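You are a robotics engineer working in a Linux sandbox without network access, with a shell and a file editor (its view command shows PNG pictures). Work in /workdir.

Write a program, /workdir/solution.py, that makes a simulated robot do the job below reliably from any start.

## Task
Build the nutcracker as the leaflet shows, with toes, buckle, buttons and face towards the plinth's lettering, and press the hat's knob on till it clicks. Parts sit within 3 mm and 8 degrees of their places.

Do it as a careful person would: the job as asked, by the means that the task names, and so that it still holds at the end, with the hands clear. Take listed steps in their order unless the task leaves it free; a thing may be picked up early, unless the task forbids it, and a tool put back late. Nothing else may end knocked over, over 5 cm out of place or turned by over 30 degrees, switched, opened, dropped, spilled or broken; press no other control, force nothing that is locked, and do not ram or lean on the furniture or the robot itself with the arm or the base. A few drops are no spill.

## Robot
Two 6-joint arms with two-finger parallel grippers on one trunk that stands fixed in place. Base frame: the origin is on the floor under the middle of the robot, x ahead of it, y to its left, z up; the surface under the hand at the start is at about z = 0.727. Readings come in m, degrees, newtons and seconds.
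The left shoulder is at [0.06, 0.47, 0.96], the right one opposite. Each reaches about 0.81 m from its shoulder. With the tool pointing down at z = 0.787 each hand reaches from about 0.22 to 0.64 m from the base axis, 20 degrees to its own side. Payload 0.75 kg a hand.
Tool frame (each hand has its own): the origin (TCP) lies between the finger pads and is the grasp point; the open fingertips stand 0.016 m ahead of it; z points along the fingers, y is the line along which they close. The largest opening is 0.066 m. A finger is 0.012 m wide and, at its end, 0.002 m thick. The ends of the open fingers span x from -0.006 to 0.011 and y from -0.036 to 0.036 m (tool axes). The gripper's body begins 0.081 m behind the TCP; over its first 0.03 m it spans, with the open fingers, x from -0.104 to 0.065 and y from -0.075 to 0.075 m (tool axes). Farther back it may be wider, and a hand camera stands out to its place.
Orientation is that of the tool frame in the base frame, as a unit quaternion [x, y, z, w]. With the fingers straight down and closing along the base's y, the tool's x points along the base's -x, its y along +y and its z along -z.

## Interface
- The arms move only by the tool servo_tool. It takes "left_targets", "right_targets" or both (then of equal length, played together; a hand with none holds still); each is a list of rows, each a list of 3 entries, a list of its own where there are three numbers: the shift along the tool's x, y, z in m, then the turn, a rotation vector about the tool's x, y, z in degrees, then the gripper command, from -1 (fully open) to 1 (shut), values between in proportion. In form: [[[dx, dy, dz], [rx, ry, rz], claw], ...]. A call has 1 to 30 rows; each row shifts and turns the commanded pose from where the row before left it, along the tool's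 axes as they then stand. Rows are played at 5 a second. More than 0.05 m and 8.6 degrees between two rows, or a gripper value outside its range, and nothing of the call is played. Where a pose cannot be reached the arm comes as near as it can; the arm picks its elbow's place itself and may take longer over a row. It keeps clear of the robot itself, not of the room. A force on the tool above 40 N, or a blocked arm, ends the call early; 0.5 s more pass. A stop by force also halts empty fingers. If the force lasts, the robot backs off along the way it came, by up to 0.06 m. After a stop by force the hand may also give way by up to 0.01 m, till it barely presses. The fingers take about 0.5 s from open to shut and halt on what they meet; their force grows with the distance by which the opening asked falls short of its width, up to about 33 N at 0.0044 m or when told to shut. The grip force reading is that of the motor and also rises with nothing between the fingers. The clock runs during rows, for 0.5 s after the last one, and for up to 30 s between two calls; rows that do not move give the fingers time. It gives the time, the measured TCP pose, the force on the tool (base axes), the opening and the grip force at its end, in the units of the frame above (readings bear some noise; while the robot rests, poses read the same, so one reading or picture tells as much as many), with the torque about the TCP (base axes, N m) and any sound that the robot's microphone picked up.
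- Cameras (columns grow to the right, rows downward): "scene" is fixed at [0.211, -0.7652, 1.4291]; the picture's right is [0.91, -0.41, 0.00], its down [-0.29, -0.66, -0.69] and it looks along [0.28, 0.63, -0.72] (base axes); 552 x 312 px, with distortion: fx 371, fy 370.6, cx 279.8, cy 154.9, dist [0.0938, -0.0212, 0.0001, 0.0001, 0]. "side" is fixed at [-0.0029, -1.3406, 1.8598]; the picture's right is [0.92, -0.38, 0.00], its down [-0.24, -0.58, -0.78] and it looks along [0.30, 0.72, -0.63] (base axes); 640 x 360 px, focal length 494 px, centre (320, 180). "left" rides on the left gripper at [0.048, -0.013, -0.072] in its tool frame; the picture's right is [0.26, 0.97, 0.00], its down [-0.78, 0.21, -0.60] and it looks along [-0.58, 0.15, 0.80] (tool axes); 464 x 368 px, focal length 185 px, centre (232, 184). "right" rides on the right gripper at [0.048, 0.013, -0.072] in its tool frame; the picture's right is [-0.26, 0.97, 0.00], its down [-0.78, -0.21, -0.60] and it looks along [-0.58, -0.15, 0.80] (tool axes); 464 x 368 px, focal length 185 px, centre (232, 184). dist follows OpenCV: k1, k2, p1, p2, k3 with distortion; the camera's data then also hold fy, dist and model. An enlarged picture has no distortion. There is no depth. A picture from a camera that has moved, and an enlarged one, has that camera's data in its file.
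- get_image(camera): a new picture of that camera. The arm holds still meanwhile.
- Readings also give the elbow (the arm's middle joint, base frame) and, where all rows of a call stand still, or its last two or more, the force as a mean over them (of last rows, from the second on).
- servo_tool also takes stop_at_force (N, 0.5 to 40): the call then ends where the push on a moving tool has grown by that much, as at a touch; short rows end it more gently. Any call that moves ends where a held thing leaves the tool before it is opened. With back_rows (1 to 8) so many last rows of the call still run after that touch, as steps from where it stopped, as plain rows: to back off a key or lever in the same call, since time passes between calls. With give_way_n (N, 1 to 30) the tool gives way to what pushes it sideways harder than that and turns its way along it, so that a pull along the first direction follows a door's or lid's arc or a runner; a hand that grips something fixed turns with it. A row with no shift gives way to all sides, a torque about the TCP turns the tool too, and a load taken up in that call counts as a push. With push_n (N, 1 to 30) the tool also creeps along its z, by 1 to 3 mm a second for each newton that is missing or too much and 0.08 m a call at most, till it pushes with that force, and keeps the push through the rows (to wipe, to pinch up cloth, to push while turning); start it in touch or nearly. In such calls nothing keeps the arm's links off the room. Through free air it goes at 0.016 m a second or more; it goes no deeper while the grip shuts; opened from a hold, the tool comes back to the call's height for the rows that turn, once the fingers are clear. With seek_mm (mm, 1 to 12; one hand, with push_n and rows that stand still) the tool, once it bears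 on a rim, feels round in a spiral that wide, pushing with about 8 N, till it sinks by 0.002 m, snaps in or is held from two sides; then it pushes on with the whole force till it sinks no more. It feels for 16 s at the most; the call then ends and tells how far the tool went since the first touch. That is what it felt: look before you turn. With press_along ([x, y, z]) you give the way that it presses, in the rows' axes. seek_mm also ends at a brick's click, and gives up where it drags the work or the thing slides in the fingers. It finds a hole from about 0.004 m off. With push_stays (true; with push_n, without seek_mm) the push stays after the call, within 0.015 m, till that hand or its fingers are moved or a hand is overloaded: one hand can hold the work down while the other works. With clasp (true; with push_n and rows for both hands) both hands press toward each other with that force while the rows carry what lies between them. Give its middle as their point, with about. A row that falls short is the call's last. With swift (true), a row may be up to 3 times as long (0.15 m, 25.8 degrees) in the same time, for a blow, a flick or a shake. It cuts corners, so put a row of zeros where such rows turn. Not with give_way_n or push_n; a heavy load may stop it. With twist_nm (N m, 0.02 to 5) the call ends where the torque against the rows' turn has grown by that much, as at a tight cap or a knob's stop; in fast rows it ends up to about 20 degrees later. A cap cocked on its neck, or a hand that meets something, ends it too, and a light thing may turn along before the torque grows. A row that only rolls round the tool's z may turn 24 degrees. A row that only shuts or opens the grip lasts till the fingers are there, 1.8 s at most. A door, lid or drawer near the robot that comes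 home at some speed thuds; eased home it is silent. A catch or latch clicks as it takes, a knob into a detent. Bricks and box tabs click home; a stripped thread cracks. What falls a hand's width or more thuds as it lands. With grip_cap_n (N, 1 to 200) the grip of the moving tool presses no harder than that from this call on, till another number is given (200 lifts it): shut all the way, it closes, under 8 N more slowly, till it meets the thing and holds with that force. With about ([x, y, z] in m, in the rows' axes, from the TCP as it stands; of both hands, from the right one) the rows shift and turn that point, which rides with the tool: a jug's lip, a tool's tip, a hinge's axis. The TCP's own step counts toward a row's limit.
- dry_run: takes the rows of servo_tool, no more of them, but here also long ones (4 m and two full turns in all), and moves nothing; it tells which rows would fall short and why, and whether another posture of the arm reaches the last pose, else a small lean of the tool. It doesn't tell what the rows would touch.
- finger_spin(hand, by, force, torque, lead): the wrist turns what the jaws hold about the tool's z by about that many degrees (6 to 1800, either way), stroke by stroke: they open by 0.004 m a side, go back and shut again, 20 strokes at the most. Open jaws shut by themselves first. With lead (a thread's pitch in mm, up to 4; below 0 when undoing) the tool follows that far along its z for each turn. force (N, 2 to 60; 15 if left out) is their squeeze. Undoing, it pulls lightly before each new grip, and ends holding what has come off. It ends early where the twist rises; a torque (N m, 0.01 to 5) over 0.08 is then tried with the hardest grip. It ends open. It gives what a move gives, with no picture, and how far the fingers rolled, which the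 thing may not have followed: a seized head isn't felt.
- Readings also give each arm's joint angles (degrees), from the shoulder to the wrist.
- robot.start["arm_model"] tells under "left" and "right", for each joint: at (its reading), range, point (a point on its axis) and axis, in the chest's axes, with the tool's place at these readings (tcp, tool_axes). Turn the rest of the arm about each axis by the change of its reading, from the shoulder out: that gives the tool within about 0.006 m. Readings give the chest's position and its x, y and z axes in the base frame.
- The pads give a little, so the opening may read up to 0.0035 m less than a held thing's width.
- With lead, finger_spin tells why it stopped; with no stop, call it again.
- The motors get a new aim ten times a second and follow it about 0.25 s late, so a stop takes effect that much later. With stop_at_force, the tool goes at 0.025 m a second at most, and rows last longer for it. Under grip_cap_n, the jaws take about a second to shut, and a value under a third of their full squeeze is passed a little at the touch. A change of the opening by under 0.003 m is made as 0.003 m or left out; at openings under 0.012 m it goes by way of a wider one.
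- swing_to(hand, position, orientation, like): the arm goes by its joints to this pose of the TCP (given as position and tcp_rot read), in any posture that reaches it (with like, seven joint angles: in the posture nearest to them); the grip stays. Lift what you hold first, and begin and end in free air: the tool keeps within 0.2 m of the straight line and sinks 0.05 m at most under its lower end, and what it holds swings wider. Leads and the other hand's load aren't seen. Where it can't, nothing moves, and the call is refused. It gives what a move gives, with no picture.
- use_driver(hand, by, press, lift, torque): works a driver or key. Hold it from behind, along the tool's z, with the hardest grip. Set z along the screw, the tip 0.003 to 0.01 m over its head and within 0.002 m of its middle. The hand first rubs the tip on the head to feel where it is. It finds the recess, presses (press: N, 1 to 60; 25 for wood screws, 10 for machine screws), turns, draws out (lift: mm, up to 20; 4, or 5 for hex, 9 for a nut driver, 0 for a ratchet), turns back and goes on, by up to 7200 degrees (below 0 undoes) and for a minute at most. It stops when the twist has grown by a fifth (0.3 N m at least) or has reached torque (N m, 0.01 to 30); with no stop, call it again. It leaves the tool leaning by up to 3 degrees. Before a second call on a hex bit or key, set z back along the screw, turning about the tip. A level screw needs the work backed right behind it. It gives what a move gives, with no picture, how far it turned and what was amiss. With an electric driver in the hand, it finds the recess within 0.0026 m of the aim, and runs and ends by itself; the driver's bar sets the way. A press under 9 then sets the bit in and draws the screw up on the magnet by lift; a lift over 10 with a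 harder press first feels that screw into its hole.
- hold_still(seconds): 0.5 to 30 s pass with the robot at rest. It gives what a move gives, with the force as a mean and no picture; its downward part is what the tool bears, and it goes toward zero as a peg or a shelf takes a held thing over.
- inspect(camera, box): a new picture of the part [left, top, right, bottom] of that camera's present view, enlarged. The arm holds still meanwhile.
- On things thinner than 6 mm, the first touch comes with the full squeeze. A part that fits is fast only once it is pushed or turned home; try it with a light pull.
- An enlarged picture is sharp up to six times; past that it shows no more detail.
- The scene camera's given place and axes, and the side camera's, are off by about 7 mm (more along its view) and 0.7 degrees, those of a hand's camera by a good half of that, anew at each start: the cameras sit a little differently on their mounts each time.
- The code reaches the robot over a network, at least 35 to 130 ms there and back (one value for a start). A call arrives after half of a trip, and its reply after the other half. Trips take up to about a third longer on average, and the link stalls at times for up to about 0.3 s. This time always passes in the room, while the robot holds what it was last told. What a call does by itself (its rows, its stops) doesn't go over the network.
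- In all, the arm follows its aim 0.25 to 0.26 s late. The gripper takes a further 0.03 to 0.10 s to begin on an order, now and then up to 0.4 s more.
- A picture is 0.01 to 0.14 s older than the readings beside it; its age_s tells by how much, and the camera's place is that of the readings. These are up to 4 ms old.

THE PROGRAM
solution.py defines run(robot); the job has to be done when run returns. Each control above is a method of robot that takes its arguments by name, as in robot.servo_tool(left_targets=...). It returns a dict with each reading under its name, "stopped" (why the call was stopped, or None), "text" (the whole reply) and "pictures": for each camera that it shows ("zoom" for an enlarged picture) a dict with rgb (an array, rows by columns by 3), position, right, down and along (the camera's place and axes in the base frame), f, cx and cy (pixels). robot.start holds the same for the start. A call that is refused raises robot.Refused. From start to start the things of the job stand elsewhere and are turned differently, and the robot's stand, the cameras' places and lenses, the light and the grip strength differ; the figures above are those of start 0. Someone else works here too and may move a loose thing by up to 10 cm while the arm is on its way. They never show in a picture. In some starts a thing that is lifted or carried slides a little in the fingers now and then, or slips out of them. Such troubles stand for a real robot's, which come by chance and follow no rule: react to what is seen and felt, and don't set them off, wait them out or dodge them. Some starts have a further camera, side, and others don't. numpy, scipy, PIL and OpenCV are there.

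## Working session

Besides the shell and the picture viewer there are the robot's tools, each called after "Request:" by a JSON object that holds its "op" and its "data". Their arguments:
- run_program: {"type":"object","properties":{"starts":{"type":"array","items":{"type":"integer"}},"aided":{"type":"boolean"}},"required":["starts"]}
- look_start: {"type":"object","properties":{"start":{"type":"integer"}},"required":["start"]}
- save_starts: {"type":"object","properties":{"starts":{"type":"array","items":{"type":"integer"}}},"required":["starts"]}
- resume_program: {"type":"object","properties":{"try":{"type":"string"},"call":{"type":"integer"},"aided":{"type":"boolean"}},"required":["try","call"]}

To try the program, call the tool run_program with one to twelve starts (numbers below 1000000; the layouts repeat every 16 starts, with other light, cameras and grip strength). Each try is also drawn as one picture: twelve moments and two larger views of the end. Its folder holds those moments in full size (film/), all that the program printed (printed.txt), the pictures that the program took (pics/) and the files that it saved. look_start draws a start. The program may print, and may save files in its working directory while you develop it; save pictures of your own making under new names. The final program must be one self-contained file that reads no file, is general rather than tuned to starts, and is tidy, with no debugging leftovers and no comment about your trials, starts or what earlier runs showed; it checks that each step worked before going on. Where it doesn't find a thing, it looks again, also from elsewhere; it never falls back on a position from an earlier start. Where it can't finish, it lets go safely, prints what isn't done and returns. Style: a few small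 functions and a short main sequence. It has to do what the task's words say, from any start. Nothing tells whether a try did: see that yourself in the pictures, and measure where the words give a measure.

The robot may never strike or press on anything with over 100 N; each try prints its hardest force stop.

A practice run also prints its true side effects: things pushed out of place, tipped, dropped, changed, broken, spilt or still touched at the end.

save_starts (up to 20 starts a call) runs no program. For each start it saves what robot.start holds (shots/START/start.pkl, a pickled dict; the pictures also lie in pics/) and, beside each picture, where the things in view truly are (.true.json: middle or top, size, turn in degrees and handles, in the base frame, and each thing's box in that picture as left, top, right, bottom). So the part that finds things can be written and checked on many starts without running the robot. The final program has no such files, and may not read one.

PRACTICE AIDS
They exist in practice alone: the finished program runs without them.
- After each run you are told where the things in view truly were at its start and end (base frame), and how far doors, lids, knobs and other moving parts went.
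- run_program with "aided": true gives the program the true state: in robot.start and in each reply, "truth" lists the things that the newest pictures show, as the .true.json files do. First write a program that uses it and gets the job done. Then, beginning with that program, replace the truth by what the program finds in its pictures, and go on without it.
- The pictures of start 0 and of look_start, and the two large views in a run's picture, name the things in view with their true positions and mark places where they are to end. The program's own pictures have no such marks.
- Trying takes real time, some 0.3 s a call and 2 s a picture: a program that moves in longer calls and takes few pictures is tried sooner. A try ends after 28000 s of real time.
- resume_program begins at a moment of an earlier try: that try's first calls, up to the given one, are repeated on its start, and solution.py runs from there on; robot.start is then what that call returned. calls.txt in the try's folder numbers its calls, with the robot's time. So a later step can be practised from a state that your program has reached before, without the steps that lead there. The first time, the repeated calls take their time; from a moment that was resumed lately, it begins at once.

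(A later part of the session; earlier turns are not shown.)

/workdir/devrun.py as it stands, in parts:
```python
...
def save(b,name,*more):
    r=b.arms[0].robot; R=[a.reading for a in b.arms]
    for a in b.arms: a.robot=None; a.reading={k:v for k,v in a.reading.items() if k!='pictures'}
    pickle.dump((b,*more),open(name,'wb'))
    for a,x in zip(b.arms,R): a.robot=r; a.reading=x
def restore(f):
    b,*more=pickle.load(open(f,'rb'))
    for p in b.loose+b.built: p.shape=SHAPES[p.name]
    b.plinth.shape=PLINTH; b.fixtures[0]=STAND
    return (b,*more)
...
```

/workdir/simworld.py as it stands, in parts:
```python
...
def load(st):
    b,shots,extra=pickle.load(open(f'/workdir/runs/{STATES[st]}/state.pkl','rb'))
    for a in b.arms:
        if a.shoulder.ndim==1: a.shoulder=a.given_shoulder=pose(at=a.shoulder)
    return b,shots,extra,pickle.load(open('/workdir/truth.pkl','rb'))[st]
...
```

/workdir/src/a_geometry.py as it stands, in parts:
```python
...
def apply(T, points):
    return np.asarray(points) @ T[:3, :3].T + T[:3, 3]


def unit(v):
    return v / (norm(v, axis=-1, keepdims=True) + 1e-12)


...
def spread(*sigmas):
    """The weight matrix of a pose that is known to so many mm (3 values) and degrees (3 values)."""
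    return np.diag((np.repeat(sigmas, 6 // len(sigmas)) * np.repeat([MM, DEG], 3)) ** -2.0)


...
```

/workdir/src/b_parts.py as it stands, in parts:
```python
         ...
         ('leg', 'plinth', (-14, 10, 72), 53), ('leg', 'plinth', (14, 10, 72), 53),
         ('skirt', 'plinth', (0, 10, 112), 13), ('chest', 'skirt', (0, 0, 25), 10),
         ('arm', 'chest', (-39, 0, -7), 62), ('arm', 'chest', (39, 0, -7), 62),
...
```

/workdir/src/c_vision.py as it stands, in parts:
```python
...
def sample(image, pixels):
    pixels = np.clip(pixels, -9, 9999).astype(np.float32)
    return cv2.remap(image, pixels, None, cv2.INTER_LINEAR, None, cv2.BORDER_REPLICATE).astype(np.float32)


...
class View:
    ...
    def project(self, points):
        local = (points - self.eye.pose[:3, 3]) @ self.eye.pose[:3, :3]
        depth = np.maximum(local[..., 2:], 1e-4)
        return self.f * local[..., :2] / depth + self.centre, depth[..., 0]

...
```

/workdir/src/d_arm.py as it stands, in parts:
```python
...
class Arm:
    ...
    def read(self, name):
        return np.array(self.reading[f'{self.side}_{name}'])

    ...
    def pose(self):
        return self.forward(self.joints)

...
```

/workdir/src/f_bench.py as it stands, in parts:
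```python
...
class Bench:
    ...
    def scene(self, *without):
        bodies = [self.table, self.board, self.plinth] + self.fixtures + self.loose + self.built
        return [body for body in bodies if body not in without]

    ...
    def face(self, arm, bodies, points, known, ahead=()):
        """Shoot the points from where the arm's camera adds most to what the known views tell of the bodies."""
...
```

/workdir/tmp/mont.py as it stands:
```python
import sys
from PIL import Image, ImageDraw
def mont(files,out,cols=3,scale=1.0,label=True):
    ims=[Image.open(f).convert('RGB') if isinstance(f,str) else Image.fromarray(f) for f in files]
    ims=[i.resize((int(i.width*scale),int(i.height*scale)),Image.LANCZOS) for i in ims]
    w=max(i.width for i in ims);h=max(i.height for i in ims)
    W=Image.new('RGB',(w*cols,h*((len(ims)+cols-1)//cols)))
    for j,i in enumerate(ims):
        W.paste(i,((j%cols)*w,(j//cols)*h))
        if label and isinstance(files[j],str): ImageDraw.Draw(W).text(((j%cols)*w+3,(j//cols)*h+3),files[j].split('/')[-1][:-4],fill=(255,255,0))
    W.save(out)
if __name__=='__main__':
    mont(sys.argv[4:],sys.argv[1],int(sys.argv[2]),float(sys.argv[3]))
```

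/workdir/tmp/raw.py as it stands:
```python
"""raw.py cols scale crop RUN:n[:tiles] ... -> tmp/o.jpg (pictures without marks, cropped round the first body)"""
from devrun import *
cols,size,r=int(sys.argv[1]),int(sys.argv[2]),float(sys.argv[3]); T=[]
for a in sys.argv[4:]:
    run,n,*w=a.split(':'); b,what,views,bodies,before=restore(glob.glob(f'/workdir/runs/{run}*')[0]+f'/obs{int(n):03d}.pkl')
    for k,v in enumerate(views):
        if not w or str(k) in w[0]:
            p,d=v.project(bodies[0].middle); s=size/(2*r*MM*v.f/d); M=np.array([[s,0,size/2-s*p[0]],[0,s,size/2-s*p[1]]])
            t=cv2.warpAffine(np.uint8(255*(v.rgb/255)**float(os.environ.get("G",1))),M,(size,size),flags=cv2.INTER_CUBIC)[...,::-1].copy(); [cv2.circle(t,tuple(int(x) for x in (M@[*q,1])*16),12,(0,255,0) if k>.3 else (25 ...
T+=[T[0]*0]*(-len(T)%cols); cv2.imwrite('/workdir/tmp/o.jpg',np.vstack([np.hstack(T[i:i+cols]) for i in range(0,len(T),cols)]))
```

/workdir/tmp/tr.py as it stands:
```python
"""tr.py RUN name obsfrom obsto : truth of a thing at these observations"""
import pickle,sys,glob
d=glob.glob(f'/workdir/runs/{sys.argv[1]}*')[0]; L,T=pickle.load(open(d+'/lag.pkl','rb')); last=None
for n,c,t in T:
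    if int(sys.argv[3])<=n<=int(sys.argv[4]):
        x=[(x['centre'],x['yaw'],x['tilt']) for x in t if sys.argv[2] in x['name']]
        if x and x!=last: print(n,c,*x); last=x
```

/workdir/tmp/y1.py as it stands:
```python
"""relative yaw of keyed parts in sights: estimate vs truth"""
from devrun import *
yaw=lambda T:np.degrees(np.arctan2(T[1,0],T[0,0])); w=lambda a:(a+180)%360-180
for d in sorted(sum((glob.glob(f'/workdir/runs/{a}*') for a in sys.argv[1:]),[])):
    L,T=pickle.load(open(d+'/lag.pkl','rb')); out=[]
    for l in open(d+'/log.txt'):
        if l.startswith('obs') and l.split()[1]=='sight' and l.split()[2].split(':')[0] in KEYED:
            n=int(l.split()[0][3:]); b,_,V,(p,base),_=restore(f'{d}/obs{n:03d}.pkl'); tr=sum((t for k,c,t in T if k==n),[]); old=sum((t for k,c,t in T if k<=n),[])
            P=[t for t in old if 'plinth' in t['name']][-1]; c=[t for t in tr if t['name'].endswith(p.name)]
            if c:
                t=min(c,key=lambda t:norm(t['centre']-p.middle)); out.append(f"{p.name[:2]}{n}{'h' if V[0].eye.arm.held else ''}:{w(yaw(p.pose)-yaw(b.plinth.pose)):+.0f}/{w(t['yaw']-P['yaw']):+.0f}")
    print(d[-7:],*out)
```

View /workdir/runs/032_start148/film.png

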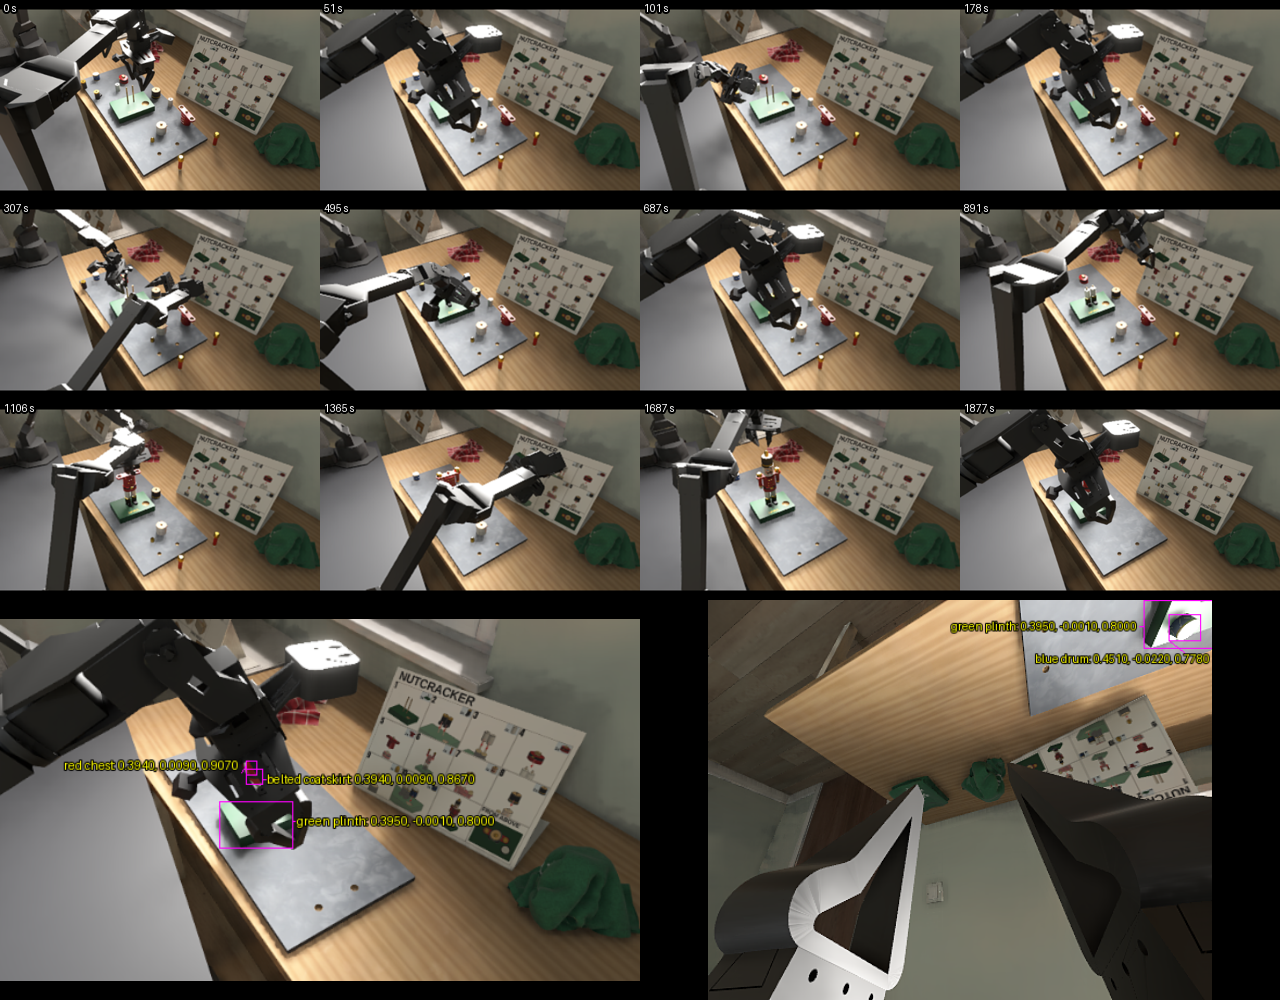

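```bash
cd /workdir && for k in boot leg skirt chest arm head hat knob drum; do grep -h "^SITS $k" runs/03[12]*/log.txt | sed 's/[][,]/ /g' | awk -v k=$k '{n++; for(i=3;i<=6;i++){s[i]+=$i; q[i]+=$i*$i; if($i*$i>m[i]*m[i])m[i]=$i}} END{printf "%s n%d",k,n; for(i=3;i<=6;i++) printf "  %.2f±%.2f(%.1f)",s[i]/n,sqrt(q[i]/n-(s[i]/n)^2),m[i]; print ""}'; done; grep -n "Trouble" -B6 -A8 runs/032_start146/log.txt | cut -c1-260; grep -n "^survey\|^ *kit\|^work" runs/032_start146/log.txt | cut -c1-400
```

```text
boot n34  -0.01±0.22(0.6)  0.09±0.24(0.6)  0.26±0.09(0.5)  1.34±1.43(6.5)
leg n32  0.01±0.26(0.5)  -0.04±0.17(-0.3)  0.02±0.05(0.1)  0.14±0.06(0.3)
skirt n16  -0.06±0.32(-0.6)  -0.14±0.44(-1.3)  0.54±0.14(0.8)  0.51±0.18(0.8)
chest n16  -0.12±0.26(-0.5)  -0.20±0.32(-0.7)  -0.82±0.34(-1.6)  0.99±0.41(1.8)
arm n32  -0.06±0.25(-0.5)  0.14±0.33(1.0)  -0.12±0.13(-0.4)  0.26±0.13(0.6)
head n20  -0.13±0.20(-0.5)  0.04±0.21(0.4)  0.05±0.20(0.4)  25.60±51.84(153.2)
hat n16  0.03±0.21(0.5)  -0.28±0.24(-0.7)  0.20±0.13(0.4)  0.51±0.29(1.0)
knob n16  -0.09±0.13(-0.3)  0.05±0.16(0.4)  0.11±0.10(0.3)  0.68±0.24(1.0)
drum n16  0.14±0.43(0.9)  -0.01±0.44(0.9)  0.29±0.25(0.9)  0.68±0.37(1.7)
269-obs86 resting drum:0.45 [-0.1 -0.0 0.5 0.3 -0.0 0.0] 
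270-grip 0.032 0.0304 33.0
271-obs87 held drum:0.48 [-0.0 -0.4 0.2 -0.3 0.0 0.0] 
272-other 0.016 0.016
273-other 0.016 0.022
274-obs88 examine drum:0.02 [-9.0 3.6 -3.1 -2.3 -7.7 -0.8] alt [0.00]
275:Trouble: the drum is not where it was seen.
276-work 0.635 [-0.4 1.2 1.7]
277-survey drum45 cpu 169
278-== 11 drum call 1158 pics 297 t 1874 cpu 169 wall 1823
279-obs89 examine drum:0.62 [-0.3 -1.0 0.0 0.4 -0.1 0.0] alt [0.00]
280-plan drum:R50(1.8) home
281-obs90 resting drum:0.54 [0.2 0.0 0.3 1.2 0.1 0.0] 
282-obs91 resting drum:0.35 [-0.2 0.2 -0.1 0.7 -0.3 -0.1] 
283-grip 0.032 0.0304 33.1
2:work 0.655 [-0.1 -0.1 -0.1]
3:survey skirt68(t22) leg67 chest67 leg60 arm55 boot52(t87) knob49(t89) drum49 head47 arm47 boot41 hat41 cpu 68
276:work 0.635 [-0.4 1.2 1.7]
277:survey drum45 cpu 169
```

```bash
cd /workdir && cat tmp/s2.py; sed -n 60,140p dev.py
```

```text
"""s2.py [-p kind] RUN.. : replay saved surveys against the truth"""
from devrun import *
A=sys.argv[1:]; show=A[1].split(',') if A[0]=='-p' else []; A=A[2:] if show else A; pics=[]
for d in sorted(sum((glob.glob(f'runs/{a}*') for a in A),[])):
    _,TR=pickle.load(open(d+'/lag.pkl','rb'))
    for f in sorted(glob.glob(d+'/survey*.pkl'),key=lambda f:int(f.split('survey')[1][:-4]))[:int(os.environ.get('N',1))]:
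        call=int(f.split('survey')[1][:-4]); b,V=restore(f); F=[]; HOOK['survey']=lambda b,v,found:F.extend(found); HOOK['work']=lambda *a:0; t0=time.process_time(); b.refuted=[]; find_work(b,V); find_furnishings(b,V); find_parts(b,V,[]); R={p:r for r,p in F}
        tr={}
        for _,c,T in TR:
            if call-130<c<=call:
                for k in SHAPES:
                    x=[t for t in T if t['name'].endswith(k)]
                    if len(x)>=len(tr.get(k,[])): tr[k]=x
        tr=[(k,t) for k in tr for t in tr[k] if min([norm(t['centre']-q.middle) for q in b.built if q.name==k]+[1])>.015]; out=[]
        for k,t in tr:
            m=[p for p in b.loose if p.name==k and norm(p.middle-t['centre'])<.018]
            if not m: out.append(f"MISS:{k}{fmt(t['centre'][:2],2)}best{max([r for r,p in F if p.name==k and norm(p.middle-t['centre'])<.018]+[0]):.2f}")
            elif abs(np.degrees(np.arccos(m[0].pose[2,2]))-t['tilt'])>20: out.append(f'TILT:{k}{R[m[0]]*100:.0f}')
            elif R[m[0]]<.45 or k=='head': out.append(f'{k}{R[m[0]]*100:.0f}')
        false=sorted([(r,p) for r,p in F if all(norm(p.middle-t['centre'])>.035 for k,t in tr)],key=lambda x:-x[0])
        print(d[5:],call,*out,'| false',*[f'{p.name}{r*100:.0f}'+'!'*(p in b.loose) for r,p in false[:3]],f'cpu{time.process_time()-t0:.0f}',flush=True)
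        for k in show:
            for x in [p.middle for p in b.loose if p.name==k and R[p]<.55]+[np.array(t['centre']) for kk,t in tr if kk==k and not any(p.name==k and norm(p.middle-t['centre'])<.018 for p in b.loose)]:
                pics+=[cv2.resize(draw(v,scale=2,bodies=b.loose,scene=b.scene()),(300,300)) for v in clear_views(b,V,np.r_[x[:2],b.board.pose[2,3]+.006])]
if pics: mont(pics[:18],'/workdir/tmp/o.jpg',3 if len(pics)<10 else 6,1 if len(pics)<10 else .75)
    print(what,*[round(float(x),3) if isinstance(x,(float,np.floating)) else x for x in a],flush=True)
def style(name,cost,arm,grasp,home): k,s=divmod(int(grasp[1]),102); return f'{name}:{"LR"[arm]}{"P"*k}{s//6*10 if s<96 else "END"}{"f"*(s//3%2)}{["","s","X"][s%3]}({cost:.1f})'
HOOK['plan']=lambda *a:print('plan',style(*a),'home' if a[-1] else 'rest',flush=True)
NOBS=[0]
def fmt(v,n=1): return '['+' '.join(f'{x:.{n}f}' for x in v)+']'
LAST={}
def altof(b):
    if b not in LAST: return 0
    F=LAST[b]; par=max(f[0] for f in F)/2
    return max([(r-par)*e for r,e,T in F if norm(kin.diff(T,b.pose)[3:])>12]+[0])/max((r-par)*e for r,e,T in F)
def _observe(what,views,scene,bodies,before,seen):
    NOBS[0]+=1; outlines=outlines_of(views,bodies,scene,0.0005); alt=''
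    if what=='examine': alt='alt '+fmt([altof(bodies[0])],2)
    print(f'obs{NOBS[0]}',what,*[f'{b.name}:{r:.2f} {fmt(kin.diff(T,b.pose))}' for T,b,r in zip(before,bodies,seen)],alt,flush=True)
    if 'keep' in HOOK: HOOK['keep'](f'obs{NOBS[0]:03d}.pkl',what,views,bodies,before)
    mont([draw(v,outlines) for v in views],f'obs{NOBS[0]:03d}.jpg',len(views),1)
HOOK['search']=lambda b,f:LAST.update({b:f}) if len(LAST)<3000 else 0
def _ring(f,s,d,v,px):
    if f>.3 and s.any():
        print(f'ring {f:.2f} {s.sum()} {np.minimum(np.abs(d[s]),.06).mean():.3f}'); q=px.mean((0,1)); k=90/np.ptp(px,axis=(0,1)).max()
        t=cv2.warpAffine(np.uint8(v.rgb),np.array([[k,0,70-k*q[0]],[0,k,70-k*q[1]]]),(140,140),flags=cv2.INTER_CUBIC)[...,::-1].copy(); cv2.putText(t,f'{f:.1f} {s.sum()} {np.minimum(np.abs(d[s]),.06).mean():.3f}',(2,12),0,.45,(0,0,255)); cv2.imwrite(f'ring{NOBS[0]:03d}_{len(LAG)}.png',t)
HOOK['ring']=_ring
HOOK['furnishings']=HOOK['bump']=lambda *a:0
def _survey(b,views,found):
    R={p:r for r,p in found}; print('survey',*[f'{p.name}{R[p]*100:.0f}'+('' if p.pose[2,2]>.98 else f'(t{np.degrees(np.arccos(p.pose[2,2])):.0f})') for p in b.loose],f'cpu {time.process_time():.0f}',flush=True)
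HOOK['survey']=_survey
HOOK['observe']=_observe
LAG=[]
def _reading(a):
    LAG.append((a.side,a.aim.copy(),a.joints-a.offsets,a.reading['time'],a.read('wrist_force'),a.held is not None))
    t=a.reading.get('heard')
    if t: print('SOUND',repr(t),flush=True)
HOOK['reading']=_reading
def _step(what,a,place): print(' ',what,fmt(kin.diff(place,a.held.pose)),'F',fmt(a.read('wrist_force'),0),flush=True)
HOOK['step']=_step
FIXS=[]
HOOK['fix']=lambda a,c:FIXS.append(c)
def _cal(b,w,fixes): print('calibrated',f'{w:.1f}',len(fixes),'of',len(FIXS),'sup',fmt(np.percentile(FIXS,[0,50]),2),*[fmt(np.degrees(a.offsets))+fmt(kin.diff(a.given_shoulder,a.shoulder)) for a in b.arms],'t',b.arms[1].reading['time'],flush=True)
HOOK['calibrated']=_cal
import copyreg
NAMED={**SHAPES,'PLINTH':PLINTH,'BOARD':BOARD,'LEAFLET':LEAFLET,'PALM':PALM,'SLEEVE':SLEEVE,'STAND':STAND.shape,'UNSEEN':UNSEEN.shape,**{f'J{i}':s for i,(_,s) in enumerate(JAWS)}}
def named(n): return NAMED[n]
copyreg.pickle(Shape,lambda s:(named,(next(k for k,v in NAMED.items() if v is s),)))
def mkview(png,f,c,eye): return View(dict(rgb=cv2.imdecode(png,1),f=f,cx=c[0]+.5,cy=c[1]+.5),eye)
copyreg.pickle(View,lambda v:(mkview,(cv2.imencode('.png',np.uint8(v.rgb))[1],v.f,v.centre,None),{'eye':v.eye}))
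HOOK['settle']=lambda a,g:print('  settle',fmt(kin.diff(g,a.pose)[:3]),flush=True)
WORST=[]
HOOK['adjust']=lambda w:WORST.append(w.max())

def _vcopy(s): v=object.__new__(View); v.__dict__.update(s.__dict__); return v
View.__copy__=_vcopy; Body.rivals=[]; Bench.refuted=[]
Arm.limits=np.array([[-175,-104,2,-175,-105,-175],[175,70,178,175,126,175]])*DEG
```

```bash
cd /workdir && sed -i "s/('chest', 'skirt', (0, 0, 25), 10)/('chest', 'skirt', (0, 0, 24.3), 10.7)/" src/b_parts.py && ./py tmp/tr.py 032_start146 drum 85 90; ./py tmp/tr.py 032_start151 knob 1 90 | tail -8;  ./py tmp/tr.py 032_start151 leg 1 30 | tail -8; grep -h "^SITS boot\|^SITS head" runs/03[12]*/log.txt | awk '{gsub(/[][]/,""); if($6>3.5) print}'
```

```text
85 1047 ([0.563, 0.47, 0.747], 161.0, 0)
87 1059 ([0.564, 0.47, 0.787], 160.0, 0)
88 1080 ([0.353, 0.085, 0.759], 64.0, 0)
1 6 ([0.311, -0.08, 0.758], 135.0, 90)
4 146 ([0.312, -0.079, 0.757], 43.0, 90)
58 841 ([0.313, -0.079, 0.757], 43.0, 90)
76 1091 ([0.416, 0.046, 1.064], -80.0, 1)
77 1098 ([0.416, 0.046, 1.052], -80.0, 1)
78 1117 ([0.416, 0.046, 1.035], -80.0, 0)
1 6 ([0.475, 0.172, 0.77], -103.0, 0) ([0.563, 0.157, 0.77], -30.0, 0)
20 345 ([0.438, 0.121, 0.77], -172.0, 0) ([0.563, 0.157, 0.77], -30.0, 0)
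24 451 ([0.404, 0.042, 0.914], -98.0, 0) ([0.563, 0.157, 0.77], -30.0, 0)
25 457 ([0.402, 0.043, 0.903], -97.0, 0) ([0.563, 0.157, 0.77], -30.0, 0)
25 458 ([0.402, 0.043, 0.902], -97.0, 0) ([0.563, 0.157, 0.77], -30.0, 0)
26 482 ([0.401, 0.042, 0.842], -98.0, 0) ([0.563, 0.157, 0.77], -30.0, 0)
30 517 ([0.401, 0.042, 0.842], -98.0, 0) ([0.428, 0.049, 0.915], 14.0, 0)
SITS boot -0.3 -0.0 0.4 5.0
SITS boot -0.0 -0.1 0.4 4.3
SITS head -0.1 -0.3 -0.2 139.7
SITS head -0.1 0.1 0.1 153.2
SITS head 0.2 0.1 -0.1 136.5
SITS head -0.5 0.3 0.3 72.3
SITS boot -0.1 0.1 0.3 6.5
```

```bash
cd /workdir && sed -n 258,272p runs/032_start146/log.txt | cut -c1-200; grep -n "Trouble: the knob" -B7 -A12 runs/032_start151/log.txt | cut -c1-200; grep "^survey" runs/032_start151/log.txt; cat > tmp/q.py <<'E'
from devrun import *
b,what,views,bodies,before=restore('runs/032_start146/obs088.pkl'); print(before[0][:3,3], b.plinth.middle)
_,TR=pickle.load(open('runs/032_start146/lag.pkl','rb'))
last=None
for o,c,T in TR:
    x=[(t['centre'],t['yaw']) for t in T if 'drum' in t['name']]
    if x and x!=last: print(o,c,x); last=x
E
./py tmp/q.py; grep -n "SITS head" runs/03[12]*/log.txt | awk '$NF+0>20' | cut -c1-90
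```

```text
  down [-0.5 0.6 1.8 0.0 -0.1 0.0] F [1 1 2]
  down [-0.2 0.9 1.5 0.1 -0.4 -0.0] F [1 0 1]
press 2 [0.1 0.2 -0.1] [-0.4 0.1 3.4]
SOUND 'snap'
press 4 [0.3 -0.2 -1.5] [0.1 0.6 5.5]
obs83 sight knob:0.54 [-0.0 -0.1 0.2 0.8 0.2 -0.0] hat:0.74 [0.3 0.1 -0.0 -0.1 0.1 0.0] 
SITS knob [0.2 0.3 0.2 1.0]
== 11 drum call 1031 pics 250 t 1678 cpu 155 wall 1687
obs84 examine drum:0.55 [1.4 0.5 0.7 -1.6 -0.4 -0.2] alt [0.00]
plan drum:L20(4.2) rest
obs85 resting drum:0.55 [-0.8 -1.1 -0.3 0.4 0.2 0.0] 
obs86 resting drum:0.45 [-0.1 -0.0 0.5 0.3 -0.0 0.0] 
grip 0.032 0.0304 33.0
obs87 held drum:0.48 [-0.0 -0.4 0.2 -0.3 0.0 0.0] 
other 0.016 0.016
231-  down [0.8 1.4 0.3 0.4 -0.2 0.4] F [1 1 6]
232-obs71 sight hat:0.72 [-0.2 -0.9 -0.4 -0.7 -0.0 0.0] head:0.70 [0.5 0.1 -0.3 -0.7 0.0 0.7] 
233-SITS hat [0.0 -0.0 0.2 0.5]
234-== 10 knob call 979 pics 269 t 1593 cpu 119 wall 1493
235-other 0.176 0.0
236-other 0.176 0.0
237-obs72 examine knob:0.18 [2.9 1.7 7.6 -0.2 -10.9 -15.9] alt [0.00]
238:Trouble: the knob is not where it was seen.
239-work 0.67 [0.2 0.2 1.5]
240-survey knob61(t89) drum52 cpu 126
241-== 10 knob call 1053 pics 307 t 1701 cpu 126 wall 1565
242-obs73 examine knob:0.64 [0.5 0.7 1.0 -0.8 -0.8 1.9] alt [0.00]
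243-plan knob:R70s(4.5) home
244-obs74 resting knob:0.71 [-0.3 -0.8 -0.1 0.2 0.2 0.2] 
245-obs75 resting knob:0.68 [0.1 0.0 -0.2 0.0 0.0 0.1] 
246-grip 0.016 0.0148 32.4
247-obs76 sight knob:0.58 [0.0 -0.8 0.0 -0.0 0.1 -0.0] hat:0.68 [0.4 0.3 -1.6 -0.3 0.1 -0.0] 
248-obs77 sight knob:0.58 [0.1 0.3 0.0 -0.0 0.0 -0.0] hat:0.71 [0.3 0.2 -0.1 0.1 -0.0 0.0] 
249-  near [-1.0 0.5 11.1 -0.4 -0.0 0.3] F [-4 -2 1]
250-  near [-0.9 0.3 10.9 0.1 0.1 0.2] F [5 4 -0]
survey leg79 boot79 leg76 skirt72 boot71 chest71 arm70 head62 arm62 hat55 knob55(t88) drum52 cpu 31
survey leg79 leg77 chest70 arm67 skirt65 head64 arm63 knob55(t12) hat54 drum50 cpu 72
survey knob61(t89) drum52 cpu 126
[0.33 0.   0.74] [0.5  0.08 0.8 ]
1 6 [([0.563, 0.47, 0.747], 161.0)]
87 1059 [([0.564, 0.47, 0.787], 160.0)]
88 1080 [([0.353, 0.085, 0.759], 64.0)]
92 1194 [([0.547, 0.059, 0.805], 33.0)]
93 1200 [([0.548, 0.058, 0.797], 34.0)]
94 1216 [([0.55, 0.06, 0.781], 33.0)]
runs/031_start143/log.txt:259:SITS head [-0.1 -0.3 -0.2 139.7]
runs/031_start143/log.txt:274:SITS head [-0.1 0.1 0.1 153.2]
runs/031_start143/log.txt:295:SITS head [0.2 0.1 -0.1 136.5]
runs/031_start143/log.txt:311:SITS head [-0.5 0.3 0.3 72.3]
```

```bash
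cd /workdir && sed -n 238,330p runs/031_start143/log.txt | grep -v "^  " | cut -c1-170; ./py tmp/y1.py 031_start143 | grep -i head | cut -c1-900
```

```text
plan head:R40(0.9) home
obs75 resting head:0.47 [0.8 -0.2 0.5 0.0 0.0 0.0] 
obs76 resting head:0.38 [-0.1 0.0 0.2 0.2 0.2 0.0] 
grip 0.042 0.0406 25.8
obs77 sight head:0.31 [-0.1 -0.2 -0.0 -0.2 0.1 0.4] chest:0.53 [-0.2 0.1 0.1 0.2 0.1 0.5] 
obs78 sight head:0.32 [0.1 0.1 -0.1 0.0 -0.0 0.1] chest:0.53 [-0.2 -0.2 0.2 -0.1 0.2 0.0] 
other 0.494 0.0
other 0.494 0.137
obs79 examine head:0.49 [0.3 -0.8 -0.1 -0.3 -1.3 142.1] alt [0.98]
other 0.378 0.163
other 0.378 0.139
obs80 examine head:0.38 [-0.1 0.4 -0.3 0.1 0.1 -58.5] alt [0.92]
other 0.376 0.149
other 0.376 0.149
obs81 examine head:0.38 [-0.1 0.8 -0.4 -0.5 -0.2 143.7] alt [0.98]
obs82 sight head:0.27 [-1.7 0.4 0.4 -0.4 0.5 -7.0] chest:0.49 [-0.7 1.5 0.2 0.1 -0.6 0.1] 
SITS head [-0.1 -0.3 -0.2 139.7]
plan head:L30(1.0) home
obs83 resting head:0.50 [1.1 0.6 0.4 -0.2 -0.6 0.1] 
obs84 resting head:0.41 [-0.2 0.4 0.0 1.7 0.3 0.2] 
grip 0.042 0.0403 25.7
obs85 sight head:0.30 [0.4 0.8 -0.3 0.8 -1.0 16.9] chest:0.43 [0.2 -0.8 0.3 -0.3 0.6 0.0] 
obs86 sight head:0.30 [0.2 -0.1 -0.0 -0.1 -0.1 15.5] chest:0.47 [0.3 -0.0 -0.1 -0.3 -0.3 0.2] 
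obs87 examine head:0.57 [0.4 0.3 -0.5 -0.2 0.1 155.6] alt [0.46]
obs88 sight head:0.52 [1.3 0.6 1.4 -0.0 -0.2 -1.8] chest:0.61 [1.0 0.7 0.5 -0.0 0.3 0.2] 
SITS head [-0.1 0.1 0.1 153.2]
plan head:L30(1.0) home
obs89 resting head:0.43 [-2.0 -1.8 -0.6 -0.8 0.9 0.1] 
obs90 resting head:0.46 [0.4 0.4 -0.2 0.9 -0.6 -0.2] 
grip 0.042 0.0406 26.0
obs91 sight head:0.35 [-0.1 -0.2 0.8 0.0 0.3 -0.2] chest:0.57 [0.2 -0.2 -1.0 0.6 -1.4 -0.3] 
obs92 sight head:0.37 [0.0 0.1 0.0 0.1 -0.0 0.1] chest:0.59 [0.3 0.2 -0.1 -0.1 -0.3 0.1] 
other 0.403 0.0
other 0.403 0.0
obs93 examine head:0.40 [1.5 0.4 -1.0 3.9 1.2 -112.0] alt [0.99]
other 0.356 0.0
other 0.356 0.0
obs94 examine head:0.36 [-1.7 -0.7 0.1 -1.2 1.1 38.3] alt [0.98]
other 0.347 0.0
other 0.347 0.143
obs95 examine head:0.35 [0.1 -0.0 -0.2 -0.3 0.5 -167.4] alt [0.95]
obs96 sight head:0.41 [1.9 -2.0 0.7 0.2 -0.6 17.1] chest:0.54 [-0.6 -2.1 0.5 -0.2 1.7 -0.7] 
SITS head [0.2 0.1 -0.1 136.5]
plan head:L30(1.0) home
obs97 resting head:0.28 [-1.9 0.8 0.0 -1.0 1.3 -5.7] 
obs98 resting head:0.27 [-0.1 0.1 0.5 0.3 -0.4 -7.2] 
grip 0.042 0.0403 25.8
obs99 sight head:0.28 [-0.0 -0.2 -0.0 0.8 0.5 -20.7] chest:0.42 [-0.5 2.6 -0.9 0.7 -0.8 1.1] 
obs100 sight head:0.37 [0.1 -0.4 0.2 -1.5 -1.0 -30.6] chest:0.41 [-0.8 -0.5 0.5 -0.7 0.8 -0.1] 
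other 0.481 0.0
other 0.481 0.0
obs101 examine head:0.48 [-1.3 -0.4 0.0 0.5 -0.3 -71.7] alt [0.65]
obs102 sight head:0.49 [2.0 0.4 0.1 -0.1 -0.1 -0.8] chest:0.53 [1.4 -0.2 0.3 -0.1 -0.0 -0.5] 
SITS head [-0.5 0.3 0.3 72.3]
plan head:L20(0.5) home
obs103 resting head:0.56 [-1.2 0.9 0.2 -0.3 0.3 -0.1] 
obs104 resting head:0.45 [0.1 0.0 -0.4 2.0 0.4 0.2] 
grip 0.042 0.0406 25.3
obs105 sight head:0.37 [0.0 -0.0 0.4 0.2 -0.6 0.2] chest:0.42 [-1.4 -0.4 0.3 0.1 -0.1 -0.1] 
obs106 sight head:0.36 [0.3 -0.2 -0.1 -0.7 -1.8 -0.3] chest:0.45 [-0.1 0.2 0.3 0.2 -0.1 0.1] 
other 0.455 0.0
other 0.455 0.0
obs107 examine head:0.46 [-0.8 1.0 -0.8 1.0 0.1 0.6] alt [0.87]
obs108 sight head:0.41 [0.7 -0.1 0.2 -0.5 0.3 0.1] chest:0.56 [1.2 -0.2 -1.1 -0.2 0.0 0.9] 
SITS head [-0.4 -0.2 0.2 0.3]
== 9 hat call 1301 pics 297 t 2311 cpu 198 wall 2317
```

```bash
cd /workdir && cat redo.py; ./py tmp/tr.py 031_start143 head 74 108 | cut -c1-70; ./py redo.py 031_start143:79,80,81,93,94,95,107
```

```text
"""redo(f): replay a saved observation with the present code"""
from devrun import *
def redo(f,shift=None,pic=None):
    b,what,views,bodies,before=restore(f); out=[]
    for p,T in zip(bodies,before): p.pose=T
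    for v in views: v.eye.pose=v.eye.expected
    if shift is not None: bodies[0].pose=moved(bodies[0].pose,shift)
    V=iter(views); E=iter(views); Shot.close_up=lambda *a:next(V); b.shoot=b.face=lambda *a,**k:next(E).eye; b.travel=lambda *a:0; arm=views[0].eye.arm
    HOOK['observe']=lambda w,vs,sc,bs,bf,seen:out.extend([seen,[kin.diff(T,p.pose) for T,p in zip(before,bs)],[p.pose for p in bs],altof(bs[0]) if w=='examine' else 0,pic is not None and pic.extend(draw(v,bodies=bs,scene=sc) for v in vs)])
    try:
        if what=='examine': locate(b,bodies[0],views)
        elif what=='resting': see_resting(b,arm,bodies[0],.012)
        elif what=='sight': sight(b,arm,*bodies)
        else: HOOK['observe'](what,views,b.scene(),bodies,before,[track(b,arm,bodies[0],views)])
    except Trouble: pass
    return (what,[p.name for p in bodies],*out[:4],b)
def files(*specs):
    for s in specs:
        r,_,n=s.partition(':')
        for d in sorted(glob.glob(f'/workdir/runs/{r}*')): yield from ([f'{d}/obs{int(k):03d}.pkl' for k in n.split(',')] if n else sorted(glob.glob(d+'/obs*.pkl')))
if __name__=='__main__':
    pic=[]
    for f in files(*sys.argv[1:]):
        w,names,seen,d,T,alt,b=redo(f,pic=pic); print(f[14:-4],w,*[f'{n}:{s:.2f}{fmt(x)}' for n,s,x in zip(names,seen,d)],f'alt{alt:.2f}'*bool(alt),'rel'+fmt(kin.diff(np.eye(4),inv(T[1])@T[0])) if w=='sight' else '')
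    mont(pic[:16],'/workdir/tmp/o.jpg',4,.75)
74 916 ([0.476, -0.117, 0.769], -148.0, 0)
77 941 ([0.441, 0.093, 0.987], 158.0, 1)
78 947 ([0.442, 0.095, 0.98], 158.0, 1)
79 968 ([0.442, 0.094, 0.96], 158.0, 0)
85 1021 ([0.436, 0.089, 0.99], -63.0, 1)
86 1031 ([0.438, 0.091, 0.982], -79.0, 1)
87 1055 ([0.437, 0.091, 0.96], -95.0, 0)
91 1097 ([0.446, 0.095, 0.99], 112.0, 1)
92 1104 ([0.443, 0.092, 0.979], 112.0, 1)
93 1126 ([0.443, 0.093, 0.96], 111.0, 0)
99 1176 ([0.442, 0.087, 0.992], -13.0, 1)
100 1188 ([0.441, 0.088, 0.981], 9.0, 2)
101 1214 ([0.443, 0.088, 0.96], 39.0, 0)
105 1258 ([0.444, 0.092, 0.991], 111.0, 1)
106 1264 ([0.444, 0.092, 0.981], 111.0, 1)
107 1289 ([0.444, 0.092, 0.96], 111.0, 0)
other 0.536 0.0
other 0.536 0.024
031_start143/obs079 examine head:0.54[0.1 -0.5 -0.7 -0.3 -0.9 136.5] alt0.92 
other 0.416 0.043
other 0.416 0.0
031_start143/obs080 examine head:0.42[-0.3 0.5 -0.7 -0.4 -0.1 83.4] alt0.95 
other 0.437 0.025
other 0.437 0.019
031_start143/obs081 examine head:0.44[-0.2 0.2 -0.5 -0.5 -0.1 144.0] alt0.99 
other 0.437 0.0
other 0.437 0.0
031_start143/obs093 examine head:0.44[0.4 -0.2 -1.3 2.2 1.4 -113.4] alt0.89 
other 0.403 0.0
other 0.403 0.0
031_start143/obs094 examine head:0.40[-1.2 -0.7 -0.3 -2.4 -0.1 112.3] alt0.95 
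other 0.408 0.0
other 0.408 0.03
031_start143/obs095 examine head:0.41[0.6 -0.0 -0.5 -0.3 -0.5 166.8] alt0.99 
other 0.488 0.0
other 0.488 0.0
031_start143/obs107 examine head:0.49[-1.2 0.5 -1.1 0.8 0.3 -46.1] alt0.96 
```

```bash
cd /workdir && sed -n 225,237p runs/031_start143/log.txt | cut -c1-150; ./py tmp/raw.py 4 300 0.045 031_start143:74 031_start143:81 031_start143:95 && echo ok
```

```text
  down [-0.6 0.5 16.1 0.0 -0.1 0.5] F [1 1 2]
  down [0.2 0.9 11.0 0.2 -0.1 0.2] F [1 0 2]
  down [0.6 1.1 5.5 0.1 -0.2 0.1] F [1 -1 2]
  down [0.3 1.3 -0.1 -0.0 -0.1 0.1] F [-3 -6 2]
obs72 sight arm:0.52 [0.4 -0.4 0.5 0.2 -0.1 0.0] chest:0.42 [-1.0 0.2 0.4 0.1 -0.1 -2.4] 
SITS arm [0.1 -0.1 -0.1 0.0]
== 8 head call 901 pics 210 t 1554 cpu 149 wall 1634
other 0.39 0.413
other 0.39 0.295
obs73 examine head:0.39 [-0.8 -0.7 0.1 1.6 3.3 161.5] alt [0.97]
other 0.37 0.323
other 0.37 0.256
obs74 examine head:0.37 [0.2 0.3 -0.1 0.8 -0.6 14.9] alt [0.84]
ok
```

View /workdir/tmp/o.jpg

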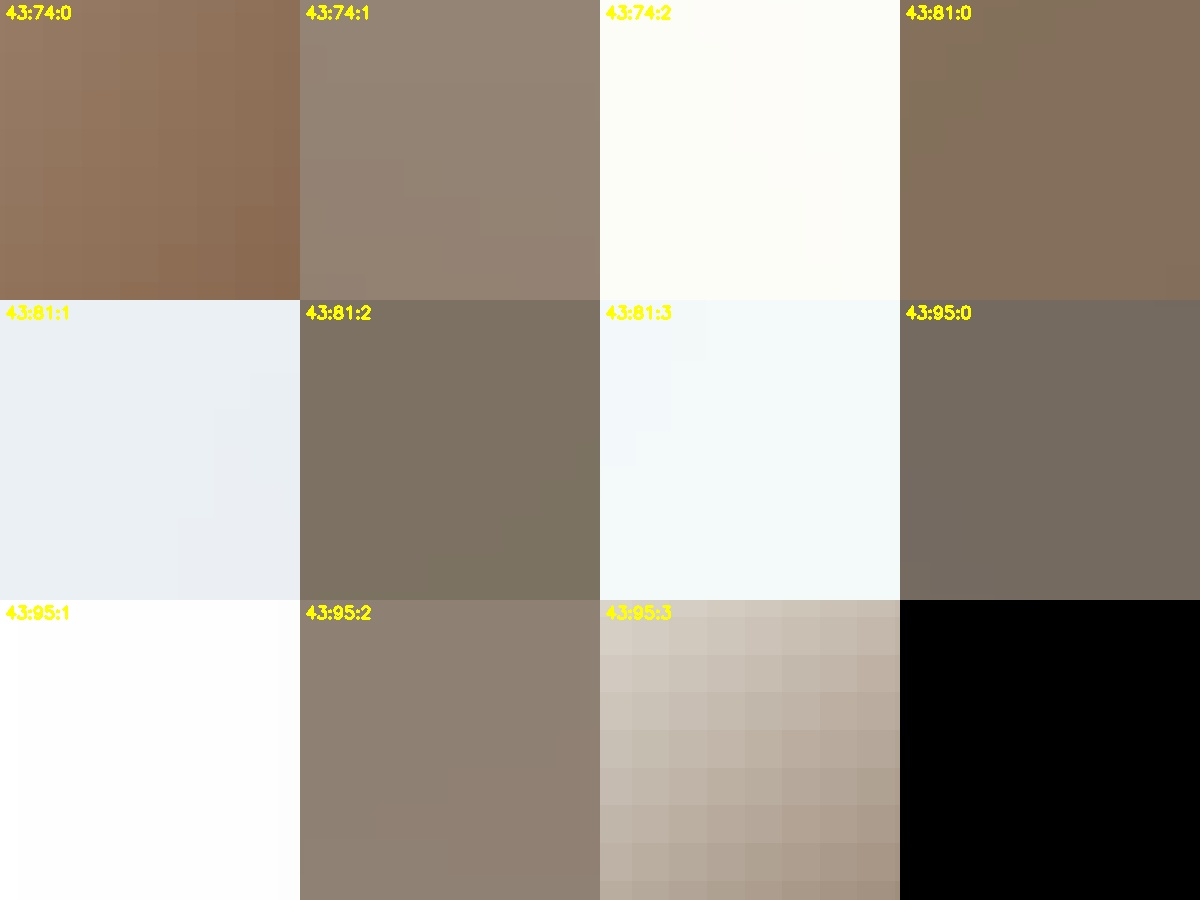

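```bash
cd /workdir && cat tmp/raw.py; ./py tmp/raw.py 4 280 1.3 031_start143:74 031_start143:81 031_start143:95 && echo ok
```

```text
"""raw.py cols scale crop RUN:n[:tiles] ... -> tmp/o.jpg (pictures without marks, cropped round the first body)"""
from devrun import *
cols,size,r=int(sys.argv[1]),int(sys.argv[2]),float(sys.argv[3]); T=[]
for a in sys.argv[4:]:
    run,n,*w=a.split(':'); b,what,views,bodies,before=restore(glob.glob(f'/workdir/runs/{run}*')[0]+f'/obs{int(n):03d}.pkl')
    for k,v in enumerate(views):
        if not w or str(k) in w[0]:
            p,d=v.project(bodies[0].middle); s=size/(2*r*MM*v.f/d); M=np.array([[s,0,size/2-s*p[0]],[0,s,size/2-s*p[1]]])
            t=cv2.warpAffine(np.uint8(255*(v.rgb/255)**float(os.environ.get("G",1))),M,(size,size),flags=cv2.INTER_CUBIC)[...,::-1].copy(); [cv2.circle(t,tuple(int(x) for x in (M@[*q,1])*16),12,(0,255,0) if k>.3 else (255,0,255),-1,cv2.LINE_AA,4) for o in (outlines_of([v],bodies[:1],b.scene(),.0005) if "O" in os.environ else []) for q,k in zip(v.project(apply(o.body.pose,o.points))[0],o.match(1.0)[1])]; cv2.putText(t,f'{run[-2:]}:{n}:{k}',(5,18),0,0.55,(0,255,255),2); T.append(t)
T+=[T[0]*0]*(-len(T)%cols); cv2.imwrite('/workdir/tmp/o.jpg',np.vstack([np.hstack(T[i:i+cols]) for i in range(0,len(T),cols)]))
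ok
```

View /workdir/tmp/o.jpg

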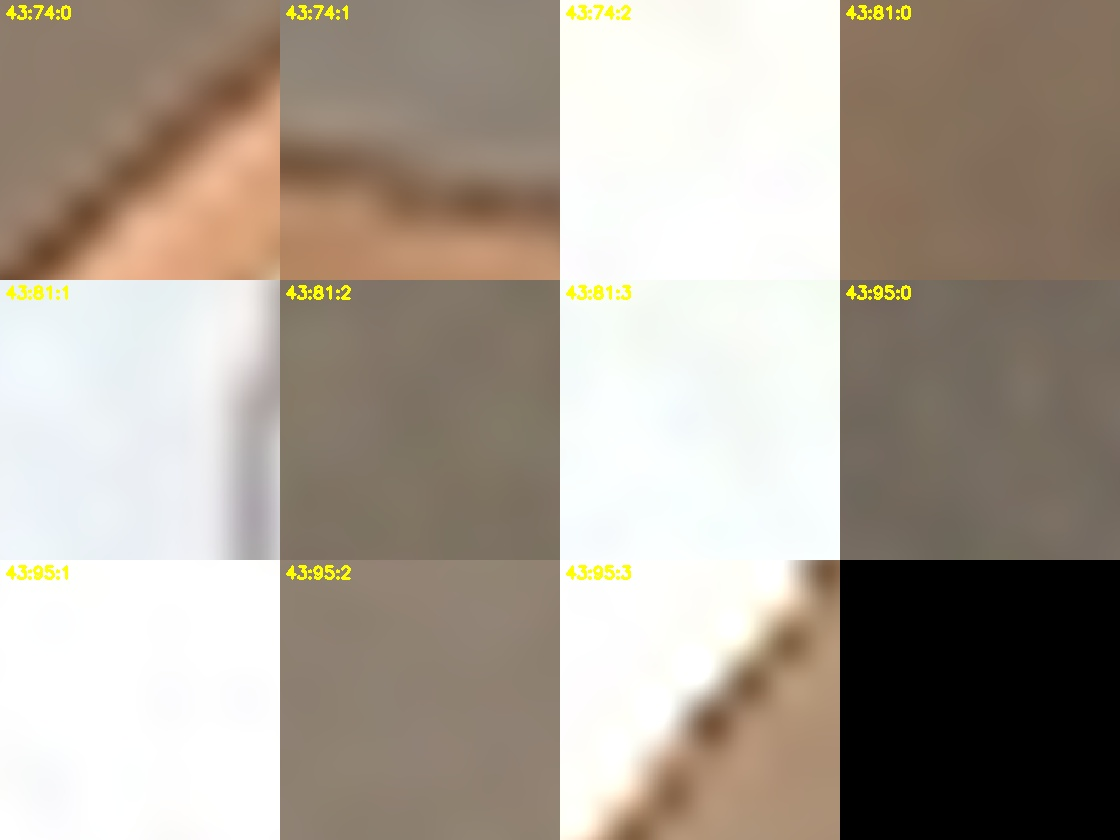

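```bash
cd /workdir; ./py tmp/raw.py 4 280 45 031_start143:74 031_start143:81 031_start143:95 && echo ok
```

```text
ok
```

View /workdir/tmp/o.jpg

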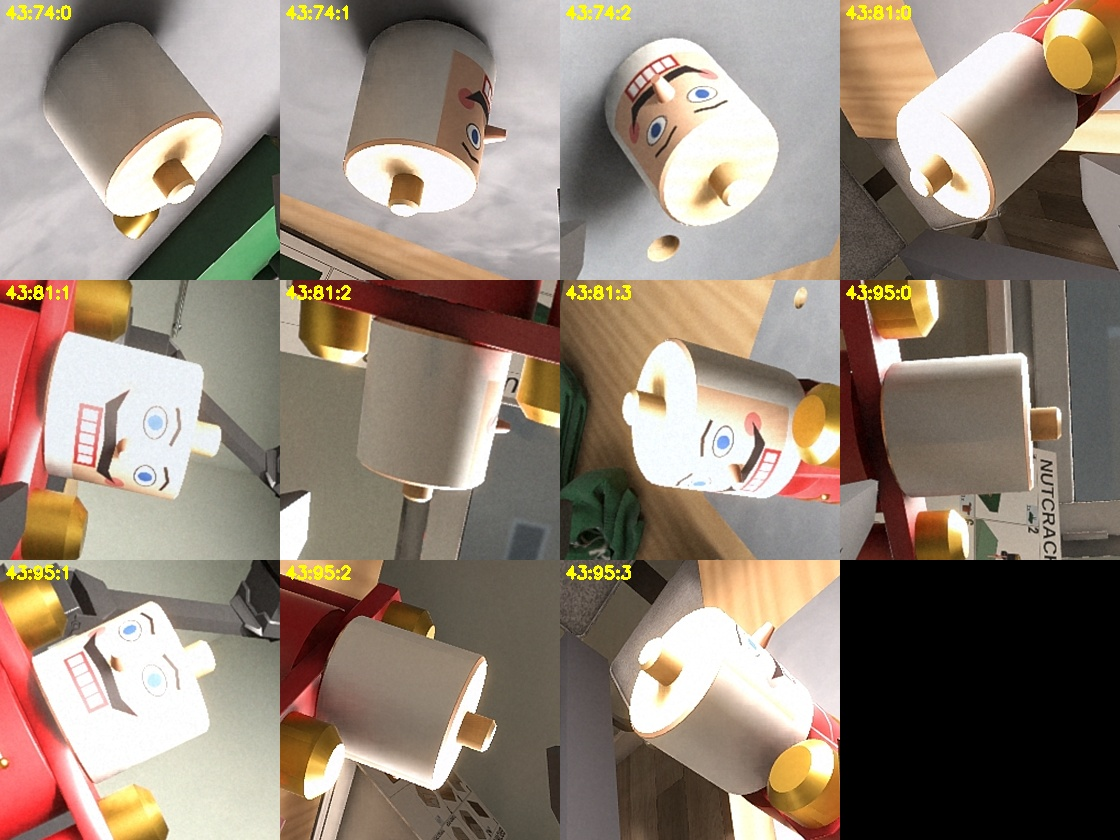

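```bash
cd /workdir && cat tmp/y1.py; cat > tmp/h1.py <<'E'
from devrun import *
import re
A=np.arange(-90,90.1,.5); H=np.arange(42,0,-.185)
P=np.array([[(21.2*np.sin(a*DEG),-21.2*np.cos(a*DEG),z) for a in A] for z in H])*MM
L=[]
for d in sorted(glob.glob('runs/032*')):
    for n in re.findall(r'obs(\d+) examine head',open(d+'/log.txt').read()):
        b,what,views,(h,),before=restore(f'{d}/obs{int(n):03d}.pkl'); T=h.pose
        for v in views:
            h.pose=T; fit([v],[h],b.scene(),{h:(T,spread(1,1))},MM)
            W=apply(h.pose,P); px,dep=v.project(W); f=(unit(v.eye.pose[:3,3]-W)*(unit(P*[1,1,0])@h.pose[:3,:3].T)).sum(-1)
            c=sample(np.uint8(v.rgb),px); c[f<.5]=np.nan; L.append(c)
M=np.nan_to_num(np.nanmedian(L,0)); im=cv2.resize(np.uint8(M)[...,::-1],None,fx=3,fy=3,interpolation=cv2.INTER_CUBIC)
for a in range(-80,81,10): x=int((a+90)*6+1); cv2.line(im,(x,0),(x,999),(0,160,0),1) if a%20==0 and a>=0 else 0; cv2.putText(im,str(a),(x,675),0,.4,(0,0,255))
for z in range(5,42,5): y=int((42-z)/.185*3+1); cv2.line(im,(540,y),(1100,y),(0,160,0),1); cv2.putText(im,str(z),(1050,y),0,.4,(0,0,255))
cv2.imwrite('tmp/o.jpg',im); np.save('tmp/face.npy',M)
E
./py tmp/h1.py 2>&1 | tail -3
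```

```text
"""relative yaw of keyed parts in sights: estimate vs truth"""
from devrun import *
yaw=lambda T:np.degrees(np.arctan2(T[1,0],T[0,0])); w=lambda a:(a+180)%360-180
for d in sorted(sum((glob.glob(f'/workdir/runs/{a}*') for a in sys.argv[1:]),[])):
    L,T=pickle.load(open(d+'/lag.pkl','rb')); out=[]
    for l in open(d+'/log.txt'):
        if l.startswith('obs') and l.split()[1]=='sight' and l.split()[2].split(':')[0] in KEYED:
            n=int(l.split()[0][3:]); b,_,V,(p,base),_=restore(f'{d}/obs{n:03d}.pkl'); tr=sum((t for k,c,t in T if k==n),[]); old=sum((t for k,c,t in T if k<=n),[])
            P=[t for t in old if 'plinth' in t['name']][-1]; c=[t for t in tr if t['name'].endswith(p.name)]
            if c:
                t=min(c,key=lambda t:norm(t['centre']-p.middle)); out.append(f"{p.name[:2]}{n}{'h' if V[0].eye.arm.held else ''}:{w(yaw(p.pose)-yaw(b.plinth.pose)):+.0f}/{w(t['yaw']-P['yaw']):+.0f}")
    print(d[-7:],*out)
```

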